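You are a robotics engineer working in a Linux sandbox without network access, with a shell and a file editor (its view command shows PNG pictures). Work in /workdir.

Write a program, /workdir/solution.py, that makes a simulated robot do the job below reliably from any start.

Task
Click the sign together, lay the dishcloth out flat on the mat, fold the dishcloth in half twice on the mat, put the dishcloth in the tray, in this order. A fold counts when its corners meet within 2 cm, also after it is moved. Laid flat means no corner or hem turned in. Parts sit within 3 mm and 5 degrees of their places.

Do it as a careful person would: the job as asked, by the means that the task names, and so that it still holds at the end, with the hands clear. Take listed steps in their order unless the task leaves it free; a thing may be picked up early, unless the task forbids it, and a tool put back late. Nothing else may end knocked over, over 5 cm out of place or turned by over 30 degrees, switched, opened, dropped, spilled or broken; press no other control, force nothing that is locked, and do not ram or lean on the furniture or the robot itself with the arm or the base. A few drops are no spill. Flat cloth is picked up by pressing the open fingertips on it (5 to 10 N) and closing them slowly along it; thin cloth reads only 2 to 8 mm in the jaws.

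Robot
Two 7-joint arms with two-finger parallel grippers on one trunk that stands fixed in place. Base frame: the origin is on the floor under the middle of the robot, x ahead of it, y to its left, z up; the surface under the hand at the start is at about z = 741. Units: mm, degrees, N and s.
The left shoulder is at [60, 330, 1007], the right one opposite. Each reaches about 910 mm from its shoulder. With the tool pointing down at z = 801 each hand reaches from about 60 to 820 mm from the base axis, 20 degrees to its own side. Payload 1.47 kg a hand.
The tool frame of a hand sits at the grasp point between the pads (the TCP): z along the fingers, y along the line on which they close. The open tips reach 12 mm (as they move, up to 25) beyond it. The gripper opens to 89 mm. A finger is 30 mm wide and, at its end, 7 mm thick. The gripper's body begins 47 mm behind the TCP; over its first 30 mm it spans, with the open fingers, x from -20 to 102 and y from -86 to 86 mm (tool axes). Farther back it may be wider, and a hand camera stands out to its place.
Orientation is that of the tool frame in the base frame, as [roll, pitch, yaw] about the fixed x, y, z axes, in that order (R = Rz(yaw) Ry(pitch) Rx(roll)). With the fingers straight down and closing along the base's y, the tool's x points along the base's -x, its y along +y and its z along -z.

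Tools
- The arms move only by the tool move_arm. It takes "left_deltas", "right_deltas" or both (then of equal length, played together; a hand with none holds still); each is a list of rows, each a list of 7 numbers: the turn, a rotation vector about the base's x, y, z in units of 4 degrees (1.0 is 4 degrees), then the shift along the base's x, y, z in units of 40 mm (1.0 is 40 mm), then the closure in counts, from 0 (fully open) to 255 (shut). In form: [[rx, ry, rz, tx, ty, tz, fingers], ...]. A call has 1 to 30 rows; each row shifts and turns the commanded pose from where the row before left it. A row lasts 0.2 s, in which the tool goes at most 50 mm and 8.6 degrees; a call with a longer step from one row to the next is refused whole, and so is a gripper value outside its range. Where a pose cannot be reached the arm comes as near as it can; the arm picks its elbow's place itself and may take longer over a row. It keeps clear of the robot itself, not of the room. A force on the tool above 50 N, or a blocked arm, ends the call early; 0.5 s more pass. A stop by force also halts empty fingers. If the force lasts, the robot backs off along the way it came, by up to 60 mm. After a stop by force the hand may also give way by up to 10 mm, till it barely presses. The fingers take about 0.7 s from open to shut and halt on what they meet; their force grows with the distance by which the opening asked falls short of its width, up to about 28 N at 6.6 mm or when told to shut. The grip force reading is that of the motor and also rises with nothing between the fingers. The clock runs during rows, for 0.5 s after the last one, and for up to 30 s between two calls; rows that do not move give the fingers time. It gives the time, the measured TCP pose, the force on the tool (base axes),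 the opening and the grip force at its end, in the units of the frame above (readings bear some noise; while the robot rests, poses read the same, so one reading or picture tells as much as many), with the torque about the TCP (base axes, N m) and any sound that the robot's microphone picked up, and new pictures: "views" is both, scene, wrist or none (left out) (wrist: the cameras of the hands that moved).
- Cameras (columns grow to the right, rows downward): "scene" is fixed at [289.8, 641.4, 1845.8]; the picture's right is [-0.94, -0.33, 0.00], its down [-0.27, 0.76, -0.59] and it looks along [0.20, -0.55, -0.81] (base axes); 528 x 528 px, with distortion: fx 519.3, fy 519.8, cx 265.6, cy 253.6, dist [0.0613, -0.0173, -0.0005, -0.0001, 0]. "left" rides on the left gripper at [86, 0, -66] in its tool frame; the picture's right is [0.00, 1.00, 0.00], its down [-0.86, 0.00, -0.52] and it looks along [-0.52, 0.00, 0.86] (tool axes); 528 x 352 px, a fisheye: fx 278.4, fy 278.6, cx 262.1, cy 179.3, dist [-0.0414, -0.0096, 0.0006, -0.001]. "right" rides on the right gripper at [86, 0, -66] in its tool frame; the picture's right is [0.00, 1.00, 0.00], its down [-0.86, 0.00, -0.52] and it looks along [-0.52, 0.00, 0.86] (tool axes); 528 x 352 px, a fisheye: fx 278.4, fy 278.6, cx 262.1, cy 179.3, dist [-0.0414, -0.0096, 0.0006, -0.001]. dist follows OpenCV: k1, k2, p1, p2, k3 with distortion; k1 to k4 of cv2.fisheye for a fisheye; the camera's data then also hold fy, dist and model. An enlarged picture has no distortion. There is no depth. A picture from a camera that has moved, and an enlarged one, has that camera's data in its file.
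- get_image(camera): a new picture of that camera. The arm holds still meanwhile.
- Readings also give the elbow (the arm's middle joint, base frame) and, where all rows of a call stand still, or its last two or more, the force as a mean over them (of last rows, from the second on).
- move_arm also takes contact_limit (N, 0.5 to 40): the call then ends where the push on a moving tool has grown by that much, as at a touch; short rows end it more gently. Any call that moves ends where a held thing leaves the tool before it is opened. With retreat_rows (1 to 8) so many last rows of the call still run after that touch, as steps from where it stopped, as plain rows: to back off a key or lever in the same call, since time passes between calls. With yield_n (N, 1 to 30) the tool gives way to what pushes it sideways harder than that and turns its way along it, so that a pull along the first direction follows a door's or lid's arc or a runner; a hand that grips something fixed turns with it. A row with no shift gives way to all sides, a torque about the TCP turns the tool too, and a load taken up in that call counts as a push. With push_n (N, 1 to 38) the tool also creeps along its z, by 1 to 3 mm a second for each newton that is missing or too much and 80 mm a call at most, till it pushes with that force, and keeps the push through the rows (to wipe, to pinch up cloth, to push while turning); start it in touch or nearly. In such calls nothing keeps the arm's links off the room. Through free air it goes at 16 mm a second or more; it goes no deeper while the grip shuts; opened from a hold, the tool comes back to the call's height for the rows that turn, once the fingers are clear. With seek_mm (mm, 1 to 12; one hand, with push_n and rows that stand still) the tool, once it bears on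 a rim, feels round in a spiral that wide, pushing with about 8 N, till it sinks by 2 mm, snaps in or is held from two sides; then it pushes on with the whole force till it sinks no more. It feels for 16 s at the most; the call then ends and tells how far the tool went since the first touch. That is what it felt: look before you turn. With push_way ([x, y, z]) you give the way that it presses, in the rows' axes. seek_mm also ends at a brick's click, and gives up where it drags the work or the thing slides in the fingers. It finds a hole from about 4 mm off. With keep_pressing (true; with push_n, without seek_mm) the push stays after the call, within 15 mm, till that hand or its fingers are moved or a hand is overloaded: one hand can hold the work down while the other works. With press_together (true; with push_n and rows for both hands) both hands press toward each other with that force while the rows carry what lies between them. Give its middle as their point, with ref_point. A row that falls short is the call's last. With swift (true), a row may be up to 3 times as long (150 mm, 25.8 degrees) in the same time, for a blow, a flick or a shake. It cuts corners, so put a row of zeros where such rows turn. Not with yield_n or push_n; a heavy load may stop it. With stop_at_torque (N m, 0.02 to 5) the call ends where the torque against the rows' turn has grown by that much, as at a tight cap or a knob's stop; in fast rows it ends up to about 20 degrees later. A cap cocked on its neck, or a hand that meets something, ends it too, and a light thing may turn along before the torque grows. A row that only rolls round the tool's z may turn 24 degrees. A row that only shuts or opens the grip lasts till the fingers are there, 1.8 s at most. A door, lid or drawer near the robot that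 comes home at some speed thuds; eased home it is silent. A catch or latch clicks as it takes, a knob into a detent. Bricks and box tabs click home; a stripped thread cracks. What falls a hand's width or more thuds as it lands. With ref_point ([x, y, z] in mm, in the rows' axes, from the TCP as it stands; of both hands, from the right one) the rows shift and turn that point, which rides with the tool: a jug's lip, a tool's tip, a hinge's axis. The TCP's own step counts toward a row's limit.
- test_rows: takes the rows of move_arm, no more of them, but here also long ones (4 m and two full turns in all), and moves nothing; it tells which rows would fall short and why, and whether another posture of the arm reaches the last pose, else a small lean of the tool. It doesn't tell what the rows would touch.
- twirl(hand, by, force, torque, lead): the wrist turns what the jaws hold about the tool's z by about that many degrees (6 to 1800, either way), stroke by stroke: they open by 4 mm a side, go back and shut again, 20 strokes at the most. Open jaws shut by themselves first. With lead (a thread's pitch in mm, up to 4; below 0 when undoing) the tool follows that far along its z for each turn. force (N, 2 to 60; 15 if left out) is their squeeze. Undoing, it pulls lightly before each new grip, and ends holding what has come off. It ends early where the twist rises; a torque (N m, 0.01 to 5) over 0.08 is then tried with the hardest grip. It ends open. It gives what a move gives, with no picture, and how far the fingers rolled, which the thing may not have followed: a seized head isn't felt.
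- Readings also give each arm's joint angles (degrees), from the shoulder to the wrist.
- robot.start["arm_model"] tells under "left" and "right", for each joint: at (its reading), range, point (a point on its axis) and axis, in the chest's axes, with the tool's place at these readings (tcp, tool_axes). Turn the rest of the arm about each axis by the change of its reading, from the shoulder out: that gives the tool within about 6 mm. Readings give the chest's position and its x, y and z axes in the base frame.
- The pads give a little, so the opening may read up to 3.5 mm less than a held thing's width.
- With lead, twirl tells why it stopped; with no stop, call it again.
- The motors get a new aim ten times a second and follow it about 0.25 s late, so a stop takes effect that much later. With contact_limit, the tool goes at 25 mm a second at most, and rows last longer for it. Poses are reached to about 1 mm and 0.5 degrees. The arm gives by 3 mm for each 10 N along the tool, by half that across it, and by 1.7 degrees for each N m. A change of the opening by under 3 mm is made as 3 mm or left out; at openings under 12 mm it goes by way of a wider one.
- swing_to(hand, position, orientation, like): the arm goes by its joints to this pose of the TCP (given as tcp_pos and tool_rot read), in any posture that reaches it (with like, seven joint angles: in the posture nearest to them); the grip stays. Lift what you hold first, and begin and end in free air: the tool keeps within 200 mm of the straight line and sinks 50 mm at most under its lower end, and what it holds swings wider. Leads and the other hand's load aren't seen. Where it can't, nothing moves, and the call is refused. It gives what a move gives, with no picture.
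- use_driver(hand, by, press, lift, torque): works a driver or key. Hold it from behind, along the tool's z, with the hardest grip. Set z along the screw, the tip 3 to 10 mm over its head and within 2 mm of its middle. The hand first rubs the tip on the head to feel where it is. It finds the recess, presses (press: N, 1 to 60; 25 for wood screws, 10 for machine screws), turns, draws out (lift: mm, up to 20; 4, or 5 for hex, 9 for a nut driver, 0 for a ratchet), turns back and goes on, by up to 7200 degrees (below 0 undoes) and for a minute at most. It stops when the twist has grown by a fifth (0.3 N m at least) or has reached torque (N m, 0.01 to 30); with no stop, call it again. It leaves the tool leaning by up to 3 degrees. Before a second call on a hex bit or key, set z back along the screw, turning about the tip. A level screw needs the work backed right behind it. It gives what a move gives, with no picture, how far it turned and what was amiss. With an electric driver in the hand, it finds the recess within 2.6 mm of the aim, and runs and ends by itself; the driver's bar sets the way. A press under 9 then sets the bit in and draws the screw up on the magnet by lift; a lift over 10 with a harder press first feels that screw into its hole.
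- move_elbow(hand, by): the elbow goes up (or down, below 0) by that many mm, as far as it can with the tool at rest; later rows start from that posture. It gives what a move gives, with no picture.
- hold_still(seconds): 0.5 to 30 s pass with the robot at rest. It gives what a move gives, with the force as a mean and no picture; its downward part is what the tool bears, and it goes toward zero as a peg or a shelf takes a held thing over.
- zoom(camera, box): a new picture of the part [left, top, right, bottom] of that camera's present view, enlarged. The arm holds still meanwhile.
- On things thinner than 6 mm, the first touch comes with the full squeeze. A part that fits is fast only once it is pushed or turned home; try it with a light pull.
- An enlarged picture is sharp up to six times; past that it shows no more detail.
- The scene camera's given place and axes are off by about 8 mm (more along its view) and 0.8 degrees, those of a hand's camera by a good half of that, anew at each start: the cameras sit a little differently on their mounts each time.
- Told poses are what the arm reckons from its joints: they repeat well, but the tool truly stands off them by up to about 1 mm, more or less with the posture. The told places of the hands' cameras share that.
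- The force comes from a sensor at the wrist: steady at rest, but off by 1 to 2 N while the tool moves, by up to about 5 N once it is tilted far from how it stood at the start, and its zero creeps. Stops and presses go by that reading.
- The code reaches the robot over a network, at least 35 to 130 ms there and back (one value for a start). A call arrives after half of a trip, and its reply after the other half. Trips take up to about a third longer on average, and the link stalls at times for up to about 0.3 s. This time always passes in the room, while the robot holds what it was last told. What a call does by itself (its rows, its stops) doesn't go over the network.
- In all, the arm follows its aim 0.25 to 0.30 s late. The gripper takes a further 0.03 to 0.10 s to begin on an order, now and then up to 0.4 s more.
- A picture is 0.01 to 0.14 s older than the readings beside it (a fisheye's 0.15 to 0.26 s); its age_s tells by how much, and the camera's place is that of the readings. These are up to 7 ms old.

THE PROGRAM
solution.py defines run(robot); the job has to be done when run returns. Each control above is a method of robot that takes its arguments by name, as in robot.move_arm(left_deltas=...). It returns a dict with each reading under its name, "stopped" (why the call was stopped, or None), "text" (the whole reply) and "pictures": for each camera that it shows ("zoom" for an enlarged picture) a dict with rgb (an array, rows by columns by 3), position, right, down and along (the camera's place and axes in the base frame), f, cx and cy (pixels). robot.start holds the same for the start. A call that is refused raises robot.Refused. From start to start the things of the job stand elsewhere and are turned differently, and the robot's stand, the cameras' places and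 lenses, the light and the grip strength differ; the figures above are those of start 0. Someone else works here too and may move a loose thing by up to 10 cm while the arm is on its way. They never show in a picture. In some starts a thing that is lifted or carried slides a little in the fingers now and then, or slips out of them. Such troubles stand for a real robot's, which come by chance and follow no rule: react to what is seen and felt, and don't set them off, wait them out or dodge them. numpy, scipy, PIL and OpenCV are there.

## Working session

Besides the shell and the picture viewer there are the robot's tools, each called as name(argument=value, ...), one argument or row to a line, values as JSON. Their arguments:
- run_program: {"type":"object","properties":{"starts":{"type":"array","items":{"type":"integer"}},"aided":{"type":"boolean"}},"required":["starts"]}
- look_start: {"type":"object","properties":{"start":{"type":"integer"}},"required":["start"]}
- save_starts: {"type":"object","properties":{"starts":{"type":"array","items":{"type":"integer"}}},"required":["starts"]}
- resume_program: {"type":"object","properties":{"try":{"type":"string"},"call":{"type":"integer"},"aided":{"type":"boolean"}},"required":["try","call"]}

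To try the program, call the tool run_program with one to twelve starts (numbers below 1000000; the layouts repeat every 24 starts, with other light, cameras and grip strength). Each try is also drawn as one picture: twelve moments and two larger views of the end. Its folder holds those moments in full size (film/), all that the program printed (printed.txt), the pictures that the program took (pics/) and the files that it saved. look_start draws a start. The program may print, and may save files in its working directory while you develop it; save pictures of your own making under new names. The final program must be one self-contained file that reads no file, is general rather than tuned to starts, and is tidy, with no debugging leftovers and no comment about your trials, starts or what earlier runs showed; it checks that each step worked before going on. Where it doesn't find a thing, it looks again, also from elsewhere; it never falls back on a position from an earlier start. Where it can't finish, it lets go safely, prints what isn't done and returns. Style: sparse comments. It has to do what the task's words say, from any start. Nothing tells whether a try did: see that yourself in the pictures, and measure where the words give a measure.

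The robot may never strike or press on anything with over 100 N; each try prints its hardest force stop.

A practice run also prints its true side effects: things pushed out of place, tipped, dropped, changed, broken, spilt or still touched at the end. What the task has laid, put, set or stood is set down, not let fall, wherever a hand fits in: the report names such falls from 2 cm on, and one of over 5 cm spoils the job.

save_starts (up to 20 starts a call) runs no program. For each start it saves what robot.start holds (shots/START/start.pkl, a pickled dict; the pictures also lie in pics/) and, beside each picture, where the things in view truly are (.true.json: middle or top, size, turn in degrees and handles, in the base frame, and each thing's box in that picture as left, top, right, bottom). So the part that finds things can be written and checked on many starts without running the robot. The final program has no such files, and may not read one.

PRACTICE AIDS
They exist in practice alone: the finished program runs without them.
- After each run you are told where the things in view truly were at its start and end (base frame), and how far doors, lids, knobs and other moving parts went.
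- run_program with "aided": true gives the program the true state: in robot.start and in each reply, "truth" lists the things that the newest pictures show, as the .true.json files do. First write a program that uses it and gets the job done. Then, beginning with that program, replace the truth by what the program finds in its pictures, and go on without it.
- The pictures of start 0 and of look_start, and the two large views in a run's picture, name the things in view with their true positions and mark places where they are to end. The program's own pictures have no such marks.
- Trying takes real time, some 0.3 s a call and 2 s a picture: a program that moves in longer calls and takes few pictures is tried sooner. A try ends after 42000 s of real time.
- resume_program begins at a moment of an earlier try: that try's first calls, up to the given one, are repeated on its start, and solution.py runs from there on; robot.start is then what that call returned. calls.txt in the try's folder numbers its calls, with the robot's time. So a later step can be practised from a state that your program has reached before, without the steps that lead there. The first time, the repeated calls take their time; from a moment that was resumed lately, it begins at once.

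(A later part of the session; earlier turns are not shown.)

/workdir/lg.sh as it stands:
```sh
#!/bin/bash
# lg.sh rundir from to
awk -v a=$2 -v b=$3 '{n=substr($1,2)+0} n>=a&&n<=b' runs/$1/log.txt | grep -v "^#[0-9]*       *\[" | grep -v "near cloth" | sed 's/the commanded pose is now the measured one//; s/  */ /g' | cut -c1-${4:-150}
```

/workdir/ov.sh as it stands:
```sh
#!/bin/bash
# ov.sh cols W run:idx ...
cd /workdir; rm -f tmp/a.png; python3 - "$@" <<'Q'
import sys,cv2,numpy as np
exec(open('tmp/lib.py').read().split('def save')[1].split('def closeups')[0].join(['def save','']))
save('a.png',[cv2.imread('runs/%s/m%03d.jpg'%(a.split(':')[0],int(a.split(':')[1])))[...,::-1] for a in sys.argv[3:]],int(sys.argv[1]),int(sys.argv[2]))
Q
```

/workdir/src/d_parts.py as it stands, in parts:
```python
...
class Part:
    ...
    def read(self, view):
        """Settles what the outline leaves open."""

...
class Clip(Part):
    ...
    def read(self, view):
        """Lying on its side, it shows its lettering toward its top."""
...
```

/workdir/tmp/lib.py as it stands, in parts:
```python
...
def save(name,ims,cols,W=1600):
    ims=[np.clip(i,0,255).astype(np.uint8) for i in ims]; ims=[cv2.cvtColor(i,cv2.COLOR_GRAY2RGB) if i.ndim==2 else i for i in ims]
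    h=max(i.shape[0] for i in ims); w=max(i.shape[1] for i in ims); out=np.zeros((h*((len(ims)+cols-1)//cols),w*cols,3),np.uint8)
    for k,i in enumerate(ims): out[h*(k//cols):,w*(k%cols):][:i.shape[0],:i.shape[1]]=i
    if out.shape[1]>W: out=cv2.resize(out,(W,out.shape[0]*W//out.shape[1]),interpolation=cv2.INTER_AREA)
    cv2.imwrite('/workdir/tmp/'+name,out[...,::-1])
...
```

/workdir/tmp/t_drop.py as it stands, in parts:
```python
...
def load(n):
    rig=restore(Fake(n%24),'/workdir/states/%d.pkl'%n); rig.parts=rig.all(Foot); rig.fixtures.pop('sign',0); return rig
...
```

View /workdir/tmp/a.png

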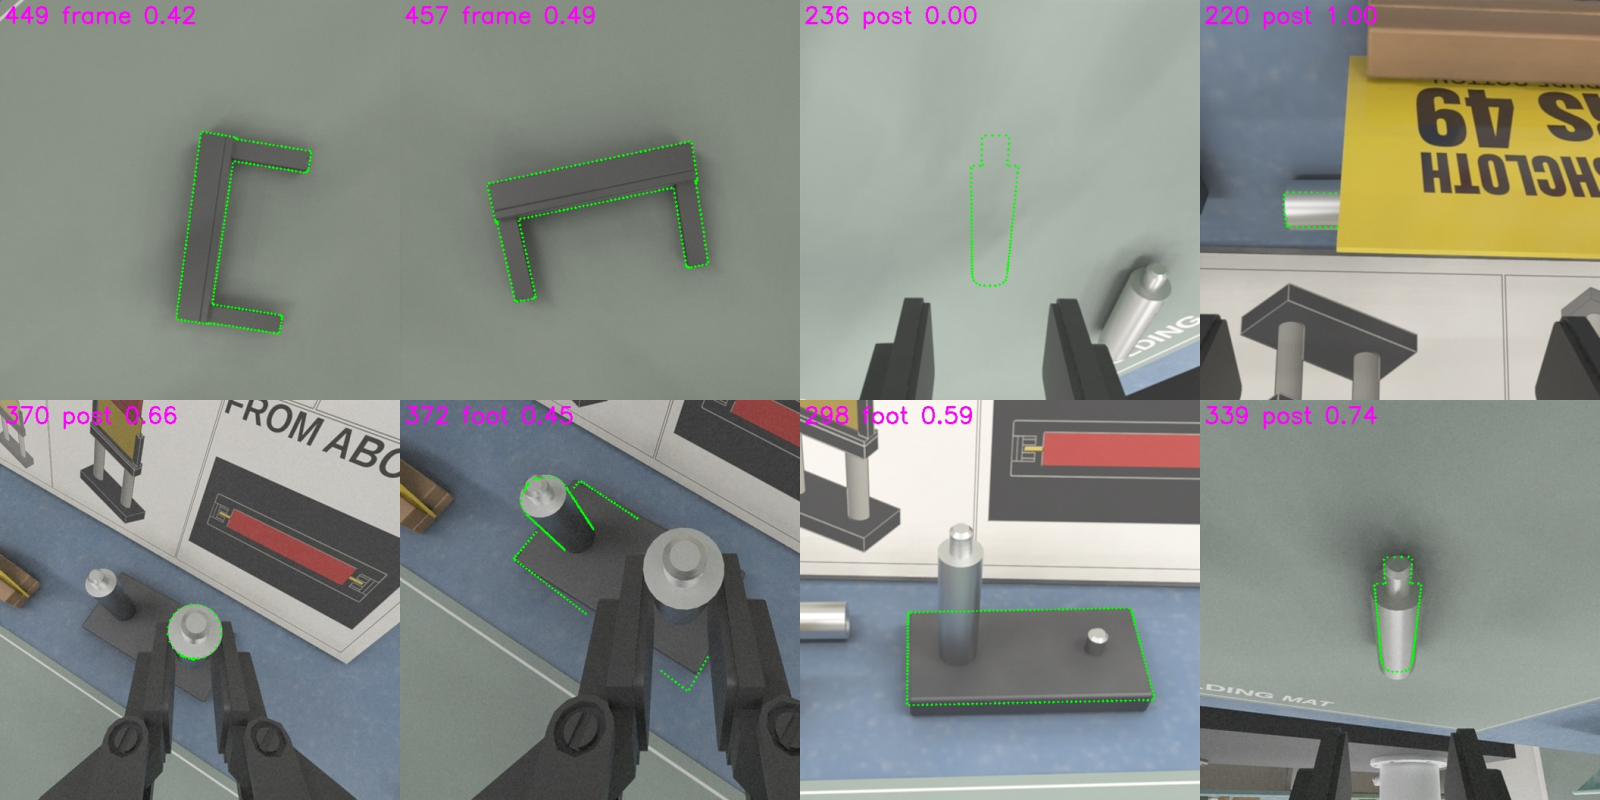

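```bash
cd /workdir; ./lg.sh 133_start82 385 440; ./ov.sh 4 1600 133_start82:116 133_start82:117 133_start82:118 133_start82:121 133_start82:126 133_start82:127 133_start82:129 133_start82:138; grep -h "meas .* foot" runs/13[23]_*/log.txt | grep -v "sup 0.[789]" | sed 's/  */ /g' | awk '{print $6,$10,$11,$12,$13,$14,$15,$16,$17,$18}' | sort | head -60 | tr '\n' ';'
```

```text
#387 press left [ 0.06 -0.1 -1.4 ] left 15
#406 meas m114 foot sup 0.69 [715.5 50.3 752.5] d [0.3 0.7 0.2] [ 0. 0. -0.]
#406 meas m115 frame sup 0.92 [716.4 50.7 840.2] d [ 1. 0.5 -1.6] [ 0. 0.1 -0. ]
#406 check frame 0.92 -1.6
#406 PLAN card left True
#413 meas m116 card sup 0.99 [743. 162.5 778. ] d [ 1.9 -0. -0. ] [-0.4 -2.4 0.7]
#426 meas m117 card sup 0.63 [715.2 51.6 910.7] d [-0.2 0.7 -1.4] [-0.2 0.1 -0.3]
#428 meas m119 foot sup 0.78 [715.4 50. 752.3] d [-0. -0.3 -0.2] [-0. 0. 0.]
#430 meas m121 frame sup 0.64 [715. 50.1 841.9] d [-0.5 0.1 0.3] [-0.2 -0. -0.3]
#433 card 0 0 left [ 0.74 -0.28 8.02] [-0.3 -0.1 0. ]
#437 pushed [-0.46 -0.38 8.12] [ 0. -0.2 -0.5]
#440 card 0 1 left [-0.66 0.22 7.92] [-0.3 -0.2 -0.5]
0.39 d [2.7 2.1 0.1] [-0. 0. -0.2]  ;0.43 ] d [-2.6 -0.1 -0.3] [ 0. 0. -0.6];0.45 d [ 2.9 0.3 -0.1] [ 0. -0. -3.8];0.51 d [ 0.6 0.3 -0.1] [-0. -0. -0.4] ;0.51 d [-0.1 0.4 -0.1] [ 0. 0. -0.7] ;0.52 d [0.3 0.3 0.1] [ 0. -0. 0.] ;0.53 d [ 0.9 -3. 0.2] [-0. -0. 0.8] ;0.53 d [-1.6 -0.4 -0.2] [-0. -0. -1.1]  ;0.53 d [1.2 0.4 0.1] [ 0. -0. 0.9] ;0.54 d [2.5 0.3 0. ] [ 0. -0. 0.7];0.56 d [-0.8 0.1 0. ] [-0. 0. 0.5] ;0.56 d [-3.8 -2.6 -0.1] [ 0. 0. -0.3] ;0.57 d [ 1. -2.3 0.2] [-0. -0. 0.] ;0.57 d [-0.5 -0.2 -0. ] [-0. 0. 0.3] ;0.57 d [-0.6 -2.2 0.2] [ 0. 0. -0.1] ;0.57 d [0.9 0.9 0.3] [ 0. -0. 0.5] ;0.57 d [1.1 0.1 0. ] [-0. 0. 1.3] ;0.58 d [-0.4 -1.4 -0.1] [-0. 0. -0.2]  ;0.58 d [-0.5 -0.1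 0. ] [0. 0. 0.1] ;0.58 d [0.4 0.2 0.4] [ 0. 0. -0.4] ;0.59 ] d [ 0.1 -0.2 0.2] [0. 0. 0.];0.59 d [-1.7 -0.9 0.1] [ 0. 0. -0.7] ;0.59 d [-6.8 -1.2 -0.1] [ 0. 0. -0.7] ;0.60 ] d [ 0. 1.8 -0. ] [ 0.;0.60 ] d [-2.7 -1.9 -0.1] [ 0. 0. -0.4];0.60 d [ 0.1 -2.2 -0.3] [ 0. -0. 0.];0.60 d [ 1.7 -3. 0.1] [-0. 0. 0.6] ;0.60 d [-0.2 0.8 0.1] [-0. 0. -0.4]  ;0.60 d [-0.3 -0.2 -0.4] [ 0. -0. -0.5] ;0.60 d [-1.5 -1.1 0.2] [-0. 0. 0.2]  ;0.60 d [-2.3 0.3 0. ] [ 0. 0. -0.3];0.61 d [-1. -1. -0.] [-0. 0. 1.7]  ;0.61 d [-1.5 0.5 0.5] [ 0. 0. -0.2] ;0.61 d [-2.9 -2.7 -0.4] [ 0. -0. 0.7] ;0.61 d [0.3 0. 0. ] [-0. -0. -2.1] ;0.61 d [0.8 0.1 0.1] [ 0. -0. -0.5] ;0.62 d [ 0.3 -1.3 -0.1] [0. 0. 0.1] ;0.62 d [-0.6 0.3 0.2] [0. 0. 0.1]  ;0.62 d [-1.5 -0.6 -0.1] [-0. 0. 0.1]  ;0.62 d [-1.6 -0.4 0.2] [ 0. -0. -0.9] ;0.63 ] d [-0.4 -0. 0.1] [-0. 0. 0.2] ;0.63 d [-0. -2.4 0.2] [-0. 0. -0.1]  ;0.63 d [-1.1 -0.9 -0.2] [-0. -0. -0.1]  ;0.63 d [2.2 3. 0. ] [-0. -0. 0.8] ;0.64 d [ 0.4 -0.9 -0. ] [-0. 0. 0.2];0.64 d [ 1.2 -1.6 0.2] [-0. -0. 0.8] ;0.64 d [-1.9 -0.1 0.2] [ 0. 0. -0.8] ;0.64 d [-2.1 -0.5 -0.1] [-0. 0. 0.1]  ;0.65 ] d [-2. -1.5 -0.1] [-0. -0. 3.6] ;0.65 d [ 0. -1. 0.3] [-0. 0. -0.] ;0.65 d [ 0.2 -1.6 0.1] [-0. 0. 0.5] ;0.65 d [ 0.7 0.9 -0. ] [ 0. -0.;0.65 d [-0.6 -0.5 0. ] [ 0. 0. -2.4];0.65 d [-0.6 1.5 0.2] [-0. -0. 0.]  ;0.65 d [-1.3 2.9 -0.1] [-0. 0. -0.1]  ;0.65 d [-1.6 -1. -0.2] [-0. 0. -0.2]  ;0.65 d [0.6 0.1 0.1] [-0. -0. 0.3]  ;0.65 d [0.7 0.8 0.3] [ 0. 0. -0.] ;0.66 d [-0.8 2.4 -0.6] [ 0. -0. -0.1] ;0.66 d [1.1 1. 0.6] [-0. -0. 0.2]  ;
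```

View /workdir/tmp/a.png

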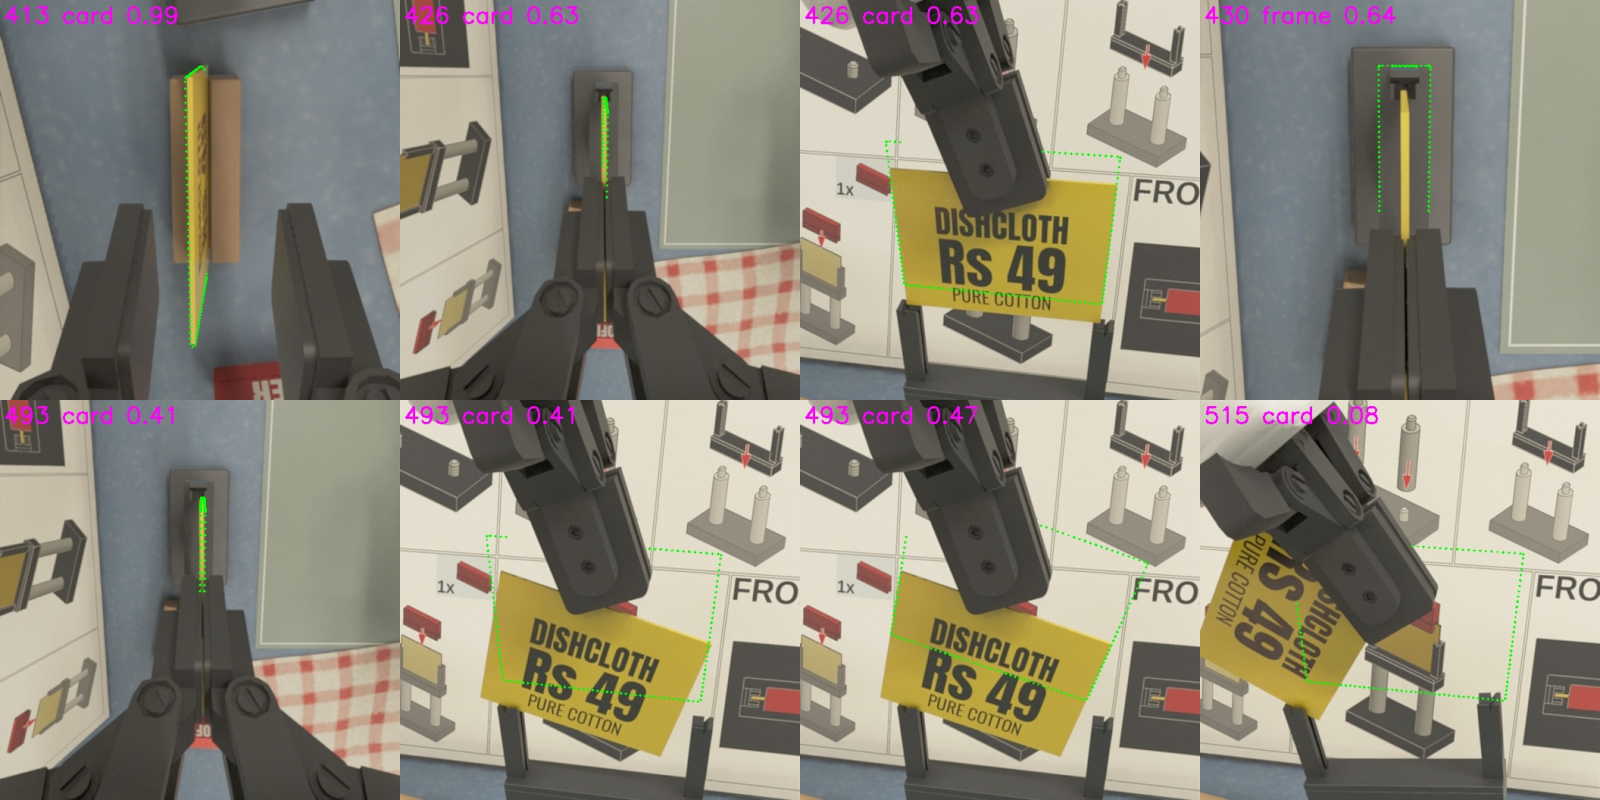

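```bash
cd /workdir; python - <<'P'
import glob,re
for f in sorted(glob.glob('runs/13[23]_*/log.txt')):
    out=[];cur=None
    for l in open(f):
        m=re.match(r'#\d+ (post|frame|card|clip) (\S+) (\S+) left \[(.*?)\]',l)
        if m:
            if (m[2],m[3])==('0','0'): cur=[m[1][:2]]; out.append(cur)
            cur.append('%.0f'%float(m[4].split()[2]))
        elif cur is not None:
            if 'snap' in l: cur.append('S')
            m=re.match(r'#\d+ +pushed \[(.*?)\]',l)
            if m: cur.append('>%.0f'%float(m[1].split()[2]))
            if 'press left' in l: cur.append('P')
            m=re.match(r'#\d+ check \w+ (\S+) (\S+)',l)
            if m: cur.append('c%s/%s'%(m[1][1:],m[2]))
    print(f[5:16].replace('_start',':'),' | '.join(' '.join(c) for c in out))
P
grep -h "meas m[0-9]* \(post\|frame\|card\|clip\)" runs/13[23]_*/log.txt | sed 's/  */ /g;s/\[ /[/g;s/ \]/]/g' | awk '{z=$9+0; if (($4=="post"&&z>820)||($4=="frame"&&z>870)||($4=="card"&&z>890)||($4=="clip"&&z>920)) print $4,$6,$11,$12,$13}' | sort | awk '{printf "%s %s %.0f; ",$1==p?"":"\n"$1,$2,$5+0; p=$1}'
```

```text
132:84 po 0 S c.93/-0.7 | po 1 S c.88/-0.9 | fr 3 P c.72/-1.9 | ca -0 c.99/-2.1 | cl 7 c.0/-1.8
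132:85 po 0 P S c.83/-0.3 | po 9 >10 9 >9 8 >0 S c.94/-0.3 | fr 10 >10 10 >10 10 >10 8 >-1 c.61/-2.7 | ca -2 c.0/-2.5
132:86 po 8 >1 S c.89/-0.9 | po -0 S c.96/-1.0 | fr 11 >1 P c.85/-1.3 | ca -1 c.85/-2.0 | cl 7 P c.97/-2.8
132:87 po 2 S c.96/-0.6 | po 0 S c.87/-0.7
132:88 po 1 P S c.92/-0.9 | po 9 >2 S c.94/-0.3 | fr -1 P c.71/-2.1 | ca -0 c.98/-1.5 | cl 8 P c.77/0.7
132:89 po -0 P S c.97/-1.1 | po -0 S c.94/-1.1 | fr 0 c.86/-0.9 | ca -1 c.86/-2.9 | cl 6 c.61/-2.5
132:90 po 9 >2 S c.94/-0.9 | po 8 >1 S c.95/-0.8 | fr -1 c.84/-0.9 | ca -2 c.94/-2.0 | cl 6 c.79/0.5
132:91 po 1 S c.92/-0.6 | po 1 S c.9/-0.8 | fr 9 >0 c.81/-0.3 | ca -2 c.98/-2.6 | cl 7 c.85/-1.7
132:92 po 9 >10 8 >-0 S c.88/-0.3 | po 9 >3 S c.79/-0.6 | fr -1 P c.6/0.3 | ca 0 c.86/-0.7
132:93 po 1 S c.92/-0.8
132:94 po 0 P S c.89/-1.1 | po -0 S c.91/-0.9 | fr -1 P c.66/-2.4 | ca 0 c.0/-1.1 | cl 7 c.98/-1.7
132:95 po 0 S c.88/-0.6 | po 1 S c.91/-0.2 | fr -0 P c.77/-1.5 | ca -1 c.99/-2.3 | cl 7 P c.96/-3.0
133:72 
133:73 po 8 >2 S c.9/-0.5 | po 1 S c.9/-0.7 | fr 0 P c.64/-2.4 | ca -0 c.0/-1.3
133:75 po 1 S c.91/-0.7 | po 1 S c.9/-0.7 | fr -1 c.61/-2.0 | ca -0 c.94/-1.5 | cl 6 c.98/-1.9
133:76 po 8 >0 S c.96/-0.8
133:77 po 9 >2 S c.83/-0.5 | po 8 >1 S c.9/-0.9 | fr -1 c.7/-3.4 | ca -1 c.92/-1.5 | cl 6 P c.0/-3.1
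133:78 po 9 >1 S c.92/-0.5 | po 9 >1 S c.94/-0.6
133:79 po 0 S c.95/-0.8 | po 1 S c.92/-0.9
133:80 po 9 >1 S c.84/-1.0 | po 1 S c.94/-0.9
133:81 po -1 S c.96/-0.2 | po 10 >2 S c.94/-0.1 | fr 5 c.84/-0.1 | ca -1 c.98/-1.7 | cl 6 c.0/-0.8
133:82 po 8 >1 S c.95/-0.6 | po 1 S c.92/-0.8 | fr 0 P c.92/-1.6 | ca 8 >8 8 >8 8 >8 8 >8 8 >8 8 >8 8 >8
133:83 po 1 S c.94/-0.6 | po 9 >2 S c.96/-0.6
133:92 po 9 >2 S c.94/-0.7 | po 9 >9 8 >-2 P c.15/0.0 c.08/0.0

card 0.03 0;  0.03 0;  0.03 0;  0.04 0;  0.04 0;  0.04 0;  0.04 0;  0.04 0;  0.04 0;  0.04 0;  0.06 0;  0.07 0;  0.07 0;  0.07 0;  0.07 0;  0.07 0;  0.07 0;  0.07 0;  0.08 0;  0.08 0;  0.08 0;  0.08 0;  0.09 0;  0.11 0;  0.41 0;  0.47 9;  0.63 -1;  0.75 0;  0.79 1;  0.87 -4;  0.88 -1;  0.89 1;  0.90 0;  0.90 1;  0.93 0;  0.94 0;  0.97 0;  0.98 0;  0.98 1;  0.98 0;  0.98 0; 
clip 0.72 -3;  0.86 2;  0.88 1;  0.89 0;  0.92 -1;  0.93 1;  0.95 0;  0.97 2;  0.98 1;  0.98 -1;  0.99 0; 
frame 0.07 0;  0.18 0;  0.38 -1;  0.42 -2;  0.44 1;  0.46 0;  0.46 -0;  0.48 -7;  0.50 0;  0.51 2;  0.51 -1;  0.52 -1;  0.52 -2;  0.52 0;  0.54 0;  0.57 0;  0.57 -2;  0.58 -5;  0.59 2;  0.64 -16;  0.69 0;  0.69 -1;  0.70 1;  0.70 1;  0.74 0;  0.78 -1;  0.90 2; 
post 0.55 -1;  0.58 -2;  0.66 1;  0.66 -3;  0.70 -1;  0.72 -0;  0.73 -1;  0.74 -2;  0.74 2;  0.75 -1;  0.75 1;  0.76 0;  0.77 -3;  0.78 -2;  0.78 -2;  0.78 1;  0.80 1;  0.82 0;  0.82 0;  0.82 -1;  0.82 -4;  0.82 -2;  0.83 0;  0.83 0;  0.84 -1;  0.87 1;  0.87 0;  0.87 -2;  0.88 -1;  0.89 0;  0.91 -1;  0.91 2;  0.91 -0;  0.92 1;  0.92 -1;  0.92 -0;  0.92 -0;  0.94 0;  0.95 0;  0.95 -2;  0.95 -1;  0.96 2;  0.97 -1;  0.98 2;  0.99 -1;  1.00 -2; 
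```

```bash
cd /workdir; for n in 73 76 78 79 80; do echo == $n; L=$(grep -n "slipped\|not seen" runs/133_start$n/log.txt | tail -1 | cut -d: -f1); sed -n "$((L-3)),\$p" runs/133_start$n/log.txt | grep -v "near cloth" | sed 's/  */ /g;s/the commanded.*one//' | cut -c1-130 | head -14; done; rm -f tmp/a.png; python - <<'P'
exec(open('tmp/lib.py').read())
ims=[]
for n in (73,78,79,80):
    L=[l for l in open('runs/133_start%d/log.txt'%n)]
    fs=[f for f in sorted(glob.glob('runs/133_start%d/pics/*.png'%n)) if 'left' in f or 'right' in f]
    k={73:-22,78:-1,79:-22,80:-22}[n]
    sc=sorted(glob.glob('runs/133_start%d/film/*'%n)); print(sc[-3:])
P
```

```text
== 73
#527 PLAN clip left True
#531 meas m162 clip sup 1.00 [720.2 394.1 755. ] d [0.2 0.5 0.1] [-0. -0. 0.]
#545 TESTDROP clip [([787.0, 126.0, 746.0], -92.0, 90)] [715,99,741]
#545 FAILED the clip slipped out of the fingers < still_held click_in mount build_sign run
#550 rec m163 clip False [] [721. 224. 755.]
#553 rec m163 clip False [] [721. 224. 755.]
#559 rec m166 clip False [0.18 0.24 0.55] [721. 224. 755.]
#584 rec m169 clip False [0.56 0.22 0.56] [770. 121. 755.]
#590 rec m175 clip False [0.48 0.48 0.45 0.48 0.43 0.54] [770. 121. 755.]
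#596 rec m178 clip False [0.53 0.53 0.53] [770. 121. 755.]
== 76
#120 FAILED swing_to was refused: it found no way there; nothing moved < call _logged swing go click_in
#124 FAILED the right arm was stopped: stopped (right hand): the arm was blocked;  < swing swing go click_in mount
#129 TESTDROP post [([659.0, -328.0, 749.0], 115.0, 90), ([656.0, -60.0, 790.0], -167.0, 7)] [664,-51,740]
#129 FAILED the post slipped out of the fingers < still_held click_in mount build_sign run
#131 PLAN post right True
#137 meas m29 post sup 0.96 [ 659.4 -326.7 748.8] d [1.8 1.1 0.4] [-0. -0. -0.5]
#150 meas m30 post sup 0.92 [665.3 -19. 838.5] d [ 0.5 -0.4 -1. ] [-0.1 0.2 0. ]
#152 meas m32 foot sup 0.63 [666.4 -47.6 752.5] d [2.2 3. 0. ] [-0. -0. 0.8]
#154 post 0 0 left [-0.27 -0.76 8.1 ] [-0.3 -0.6 0.1]
#155 [-0.1 0. -0.2] [-0.5 -0.9 3.2] 
#156 [-0.7 -0.2 -4.4] [ 0.2 -1.1 -0.5] 
#157 [-1.1 -0.4 -5.8] [-0.2 0. 0.4] 
#158 [-1.2 -0.3 -7.5] [0.2 0.6 0.6] 
#159 [-1.3 -0.5 -7.9] [-0.6 0.5 3.3] 
== 78
#276 rec m66 foot True [0.77 0.78 0.79] [664. 149. 752.]
#284 meas m66 frame sup 0.07 [664. 147.3 891.8] d [0. 0. 0.] [0. 0. 0.]
#284 meas m68 frame sup 0.18 [664. 147.3 891.8] d [0. 0. 0.] [0. 0. 0.]
#284 FAILED the frame is not seen in the fingers < sight_in click_in click_in mount build_sign
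#291 rec m73 foot True [0.79 0.79 0.79] [664. 149. 753.]
#303 rec m73 frame False [] [440. 14. 769.]
#306 rec m73 frame False [] [440. 14. 769.]
#309 rec m73 frame False [] [440. 14. 769.]
#335 rec m79 frame True [0.32 0.32 0.2 0.64 0.63 0.35] [677. 248. 750.]
#335 FAILED no hand can get at the frame < way_out mount build_sign run <module>
#339 rec m85 frame True [0.27 0.21 0.25 0.72 0.6 0.71] [678. 248. 750.]
#339 FAILED no hand can get at the frame < way_out mount build_sign run <module>
#343 rec m91 frame True [0.34 0.33 0.25 0.74 0.63 0.73] [678. 249. 750.]
#343 FAILED no hand can get at the frame < way_out mount build_sign run <module>
== 79
#292 PLAN frame right True
#296 meas m79 frame sup 0.84 [ 683.8 -135. 767.3] d [-0.1 0.4 -0.2] [ 0. -0. -0.1]
#303 FAILED the right arm was stopped: stopped (right hand): the held thing left the tool;  < swing go click_in click_in mount
#303 FAILED the frame slipped out of the fingers < still_held mount build_sign run <module>
#309 rec m80 frame False [] [631. 53. 768.]
#312 rec m80 frame False [] [631. 53. 768.]
#315 rec m80 frame False [] [631. 53. 768.]
#340 rec m83 frame False [0.25 0.06 0.25] [848. -48. 768.]
#347 rec m83 frame False [] [848. -48. 768.]
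#358 cover [[-178,590,0],[-217,324,-62],[112,189,1],[202,455,0]]
#358 cover m0.88 a0.90 yaw -20 at [-30,386] warp 6 err 49
== 80
#277 PLAN frame right True
#285 meas m80 frame sup 0.88 [ 683.8 -126.5 767.8] d [-0.1 -0.1 0.1] [-0. -0. 0.1]
#299 TESTDROP frame [([660.0, 195.0, 786.0], -96.0, 5)] [667,99,740]
#299 FAILED the frame slipped out of the fingers < still_held click_in mount build_sign run
#306 rec m87 frame False [0.07 0.25 0.17 0.08 0.27 0.26] [656. 195. 768.]
#310 rec m93 frame False [0.18 0.22 0.22 0.26 0.27 0.26] [656. 195. 768.]
#314 rec m99 frame False [0.27 0.26 0.14 0.25 0.24 0.25] [656. 195. 768.]
#340 rec m105 frame False [0.53 0.53 0.23 0.23 0.25 0.22] [664. 166. 768.]
#344 rec m111 frame False [0.49 0.56 0.21 0.25 0.28 0.27] [664. 166. 768.]
#348 rec m117 frame False [0.37 0.53 0.31 0.23 0.25 0.23] [664. 166. 768.]
#352 rec m123 frame False [0.18 0.22 0.24 0.24 0.24 0.25] [668. 204. 768.]
#356 rec m129 frame False [0.17 0.15 0.27 0.25 0.25 0.25] [668. 204. 768.]
#360 rec m135 frame False [0.43 0.43 0.29 0.24 0.24 0.24] [668. 204. 768.]
#364 rec m141 frame False [0.55 0.55 0.38 0.25 0.25 0.24] [662. 136. 768.]
['runs/133_start73/film/09_725s.png', 'runs/133_start73/film/10_820s.png', 'runs/133_start73/film/11_954s.png']
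['runs/133_start78/film/09_383s.png', 'runs/133_start78/film/10_480s.png', 'runs/133_start78/film/11_570s.png']
['runs/133_start79/film/09_449s.png', 'runs/133_start79/film/10_590s.png', 'runs/133_start79/film/11_652s.png']
['runs/133_start80/film/09_586s.png', 'runs/133_start80/film/10_686s.png', 'runs/133_start80/film/11_784s.png']
```

```bash
cd /workdir; ./ov.sh 4 1600 133_start73:166 133_start73:170 133_start73:176 133_start78:82 133_start80:82 133_start80:88 133_start80:100 133_start79:80; cp tmp/a.png tmp/b.png; rm tmp/a.png; python - <<'P'
exec(open('tmp/lib.py').read())
fs=[f for f in sorted(glob.glob('runs/133_start79/pics/*.png')) if 'left' in f or 'right' in f]
print([f[-13:] for f in fs[-32:]])
ims=[255*(cv2.imread(f)[...,::-1]/255)**.7 for f in fs[-26:-17]]
save('a.png',ims,3)
P
```

```text
['126_right.png', '130_right.png', '135_right.png', '/177_left.png', '231_right.png', '259_right.png', '332_right.png', '/351_left.png', '/354_left.png', '/357_left.png', '/360_left.png', '/364_left.png', '/367_left.png', '373_right.png', '376_right.png', '379_right.png', '383_right.png', '/391_left.png', '/395_left.png', '402_right.png', '/419_left.png', '/422_left.png', '/425_left.png', '431_right.png', '434_right.png', '437_right.png', '/442_left.png', '/445_left.png', '/448_left.png', '452_right.png', '455_right.png', '458_right.png']
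```

View /workdir/tmp/b.png

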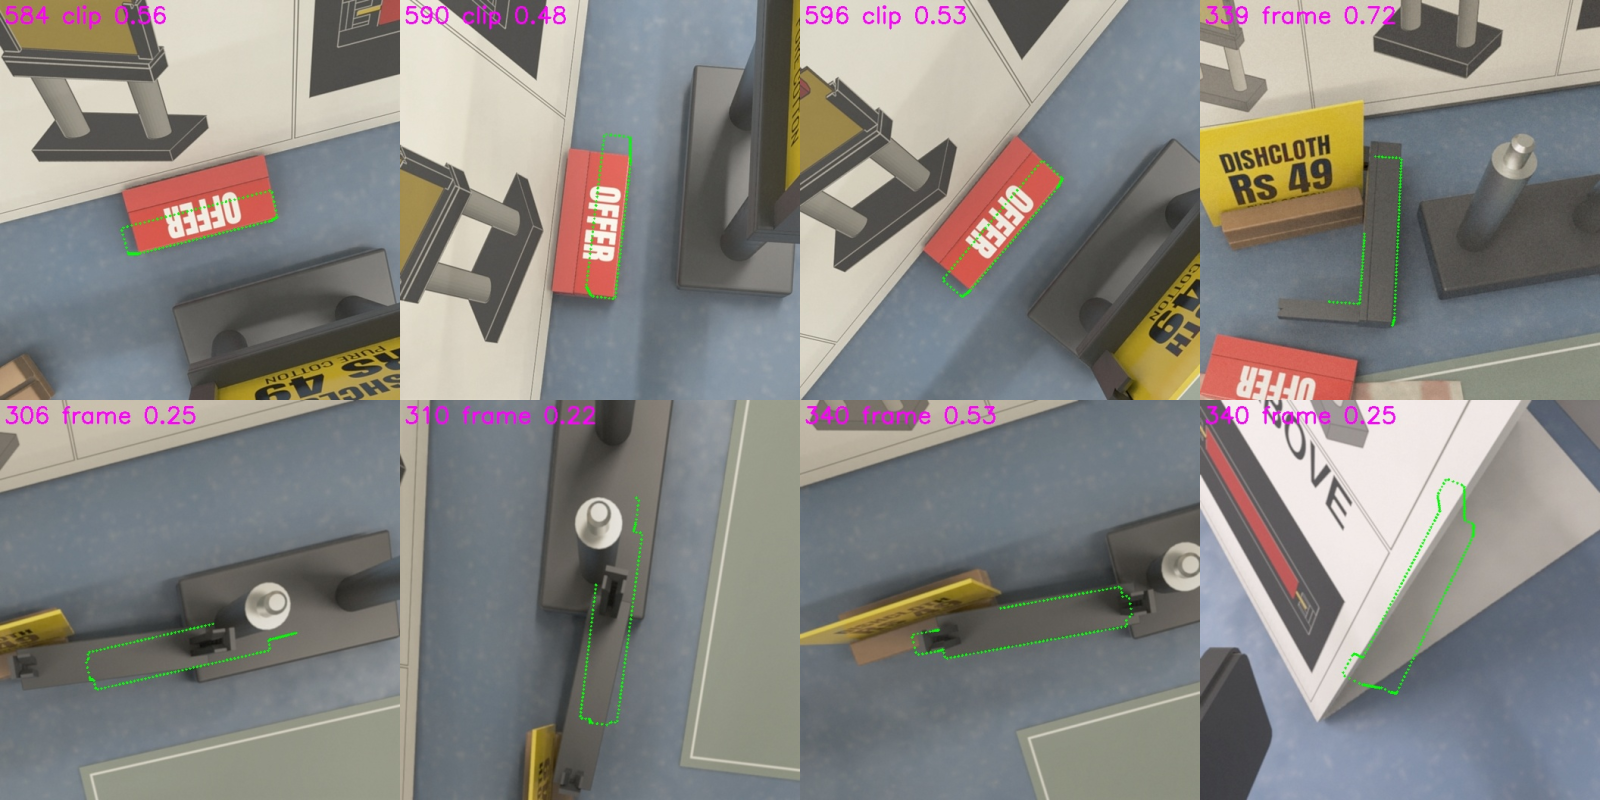

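View /workdir/tmp/a.png

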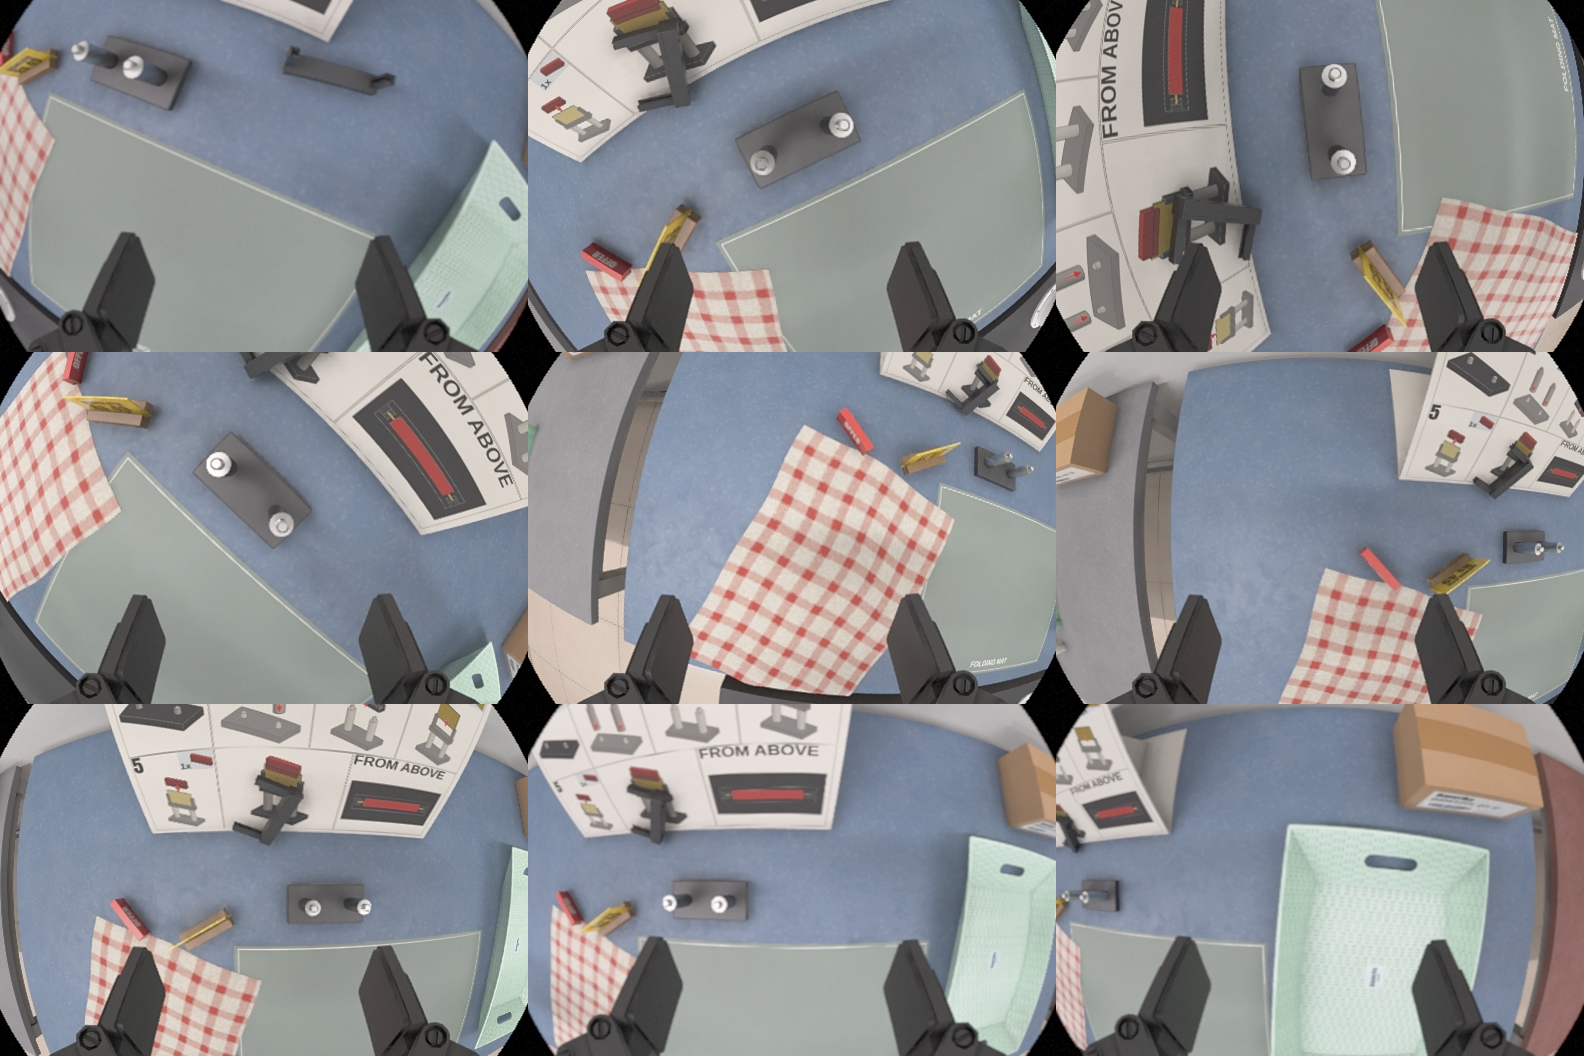

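```bash
cd /workdir; python - <<'P'
import glob,json
for n in (73,76,78,79,80,83,92):
    fs=[f for f in sorted(glob.glob('runs/133_start%d/pics/*.json'%n)) if 'true' not in f and ('left' in f or 'right' in f)]
    out=[]
    for f in fs:
        j=json.load(open(f)); p=j['position']
        if p[2]>1080 and int(f.split('/')[-1][:3])>100 or int(f.split('/')[-1][:3])<30: out.append(f.split('/')[-1][:5]+'(%d,%d)'%(p[0],p[1]))
    print(n,' '.join(out[:8]),'...',' '.join(out[8:22]))
P
ls runs/133_start73 | grep -v jpg; ls runs/133_start79/pics | sed -n '1,12p' | tr '\n' ' '
```

```text
73 000_l(412,391) 000_r(368,-89) 007_l(432,400) 011_l(641,420) 014_l(642,139) 022_r(641,-60) 025_r(641,-350) 029_r(441,-129) ... 208_l(407,432) 214_r(442,206) 301_l(431,400) 304_l(640,419) 307_l(640,140) 314_r(641,-60) 317_r(641,-349) 320_r(441,-128) 410_l(431,400) 413_l(641,420) 417_l(641,140) 423_r(641,-61) 426_r(641,-349) 429_r(442,-128)
76 000_l(300,561) 000_r(328,-276) 006_l(430,399) 009_l(640,418) 013_l(640,139) 020_r(641,-59) 024_r(642,-349) 027_r(441,-129) ... 220_l(431,399) 223_l(639,419) 227_l(640,139) 232_r(641,-61) 235_r(641,-349) 239_r(441,-129) 243_l(355,281) 249_r(356,121) 265_l(370,459) 268_l(579,478) 271_l(580,198) 278_r(582,-1) 281_r(582,-292) 284_r(381,-71)
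78 000_l(298,254) 000_r(364,-105) 006_l(431,398) 009_l(640,419) 013_l(640,138) 020_r(641,-60) 024_r(641,-349) 027_r(441,-129) ... 353_l(431,399) 356_l(640,419) 359_l(641,139) 365_r(640,-60) 369_r(642,-349) 372_r(441,-128)
79 000_l(338,183) 000_r(277,-144) 006_l(429,400) 009_l(639,420) 013_l(639,140) 020_r(641,-62) 024_r(641,-349) 028_r(442,-129) ... 360_l(430,400) 364_l(640,420) 367_l(640,141) 373_r(641,-60) 376_r(641,-351) 379_r(441,-129) 395_l(307,383) 402_r(350,151) 419_l(369,460) 422_l(579,480) 425_l(580,200) 431_r(580,-1) 434_r(581,-291) 437_r(381,-69)
80 000_l(343,318) 000_r(368,-85) 006_l(432,400) 009_l(642,420) 013_l(642,140) 020_r(641,-59) 024_r(641,-350) 027_r(440,-130) ... 161_l(360,432) 169_r(396,201) 358_l(432,399) 361_l(641,420) 364_l(641,140) 370_r(641,-59) 373_r(641,-350) 376_r(440,-128) 431_l(371,461) 434_l(581,480) 437_l(581,200) 443_r(581,0) 446_r(580,-288) 449_r(380,-68)
83 000_l(328,337) 000_r(324,-522) 006_l(430,401) 009_l(640,421) 013_l(640,140) 020_r(639,-60) 024_r(639,-351) 027_r(439,-129) ... 372_l(430,401) 375_l(639,421) 378_l(640,141) 383_r(639,-61) 386_r(640,-349) 390_r(440,-129) 450_l(363,452) 456_r(398,249) 472_l(370,462) 475_l(579,481) 478_l(580,201) 485_r(579,0) 488_r(579,-288) 491_r(379,-69)
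92 000_l(306,243) 000_r(354,-140) 006_l(430,399) 009_l(640,419) 013_l(641,139) 020_r(641,-61) 024_r(641,-348) 027_r(441,-128) ... 476_l(430,399) 479_l(640,419) 482_l(640,139) 487_r(641,-60) 491_r(641,-348) 494_r(442,-129) 511_l(357,381) 518_r(394,153) 533_l(371,459) 536_l(580,480) 539_l(580,199) 546_r(581,0) 549_r(581,-289) 552_r(381,-68)
calls.txt
film
film.png
log.txt
pics
printed.txt
solution.py
000_left.json 000_left.png 000_right.json 000_right.png 000_scene.json 000_scene.png 006_left.json 006_left.png 009_left.json 009_left.png 013_left.json 013_left.png 
```

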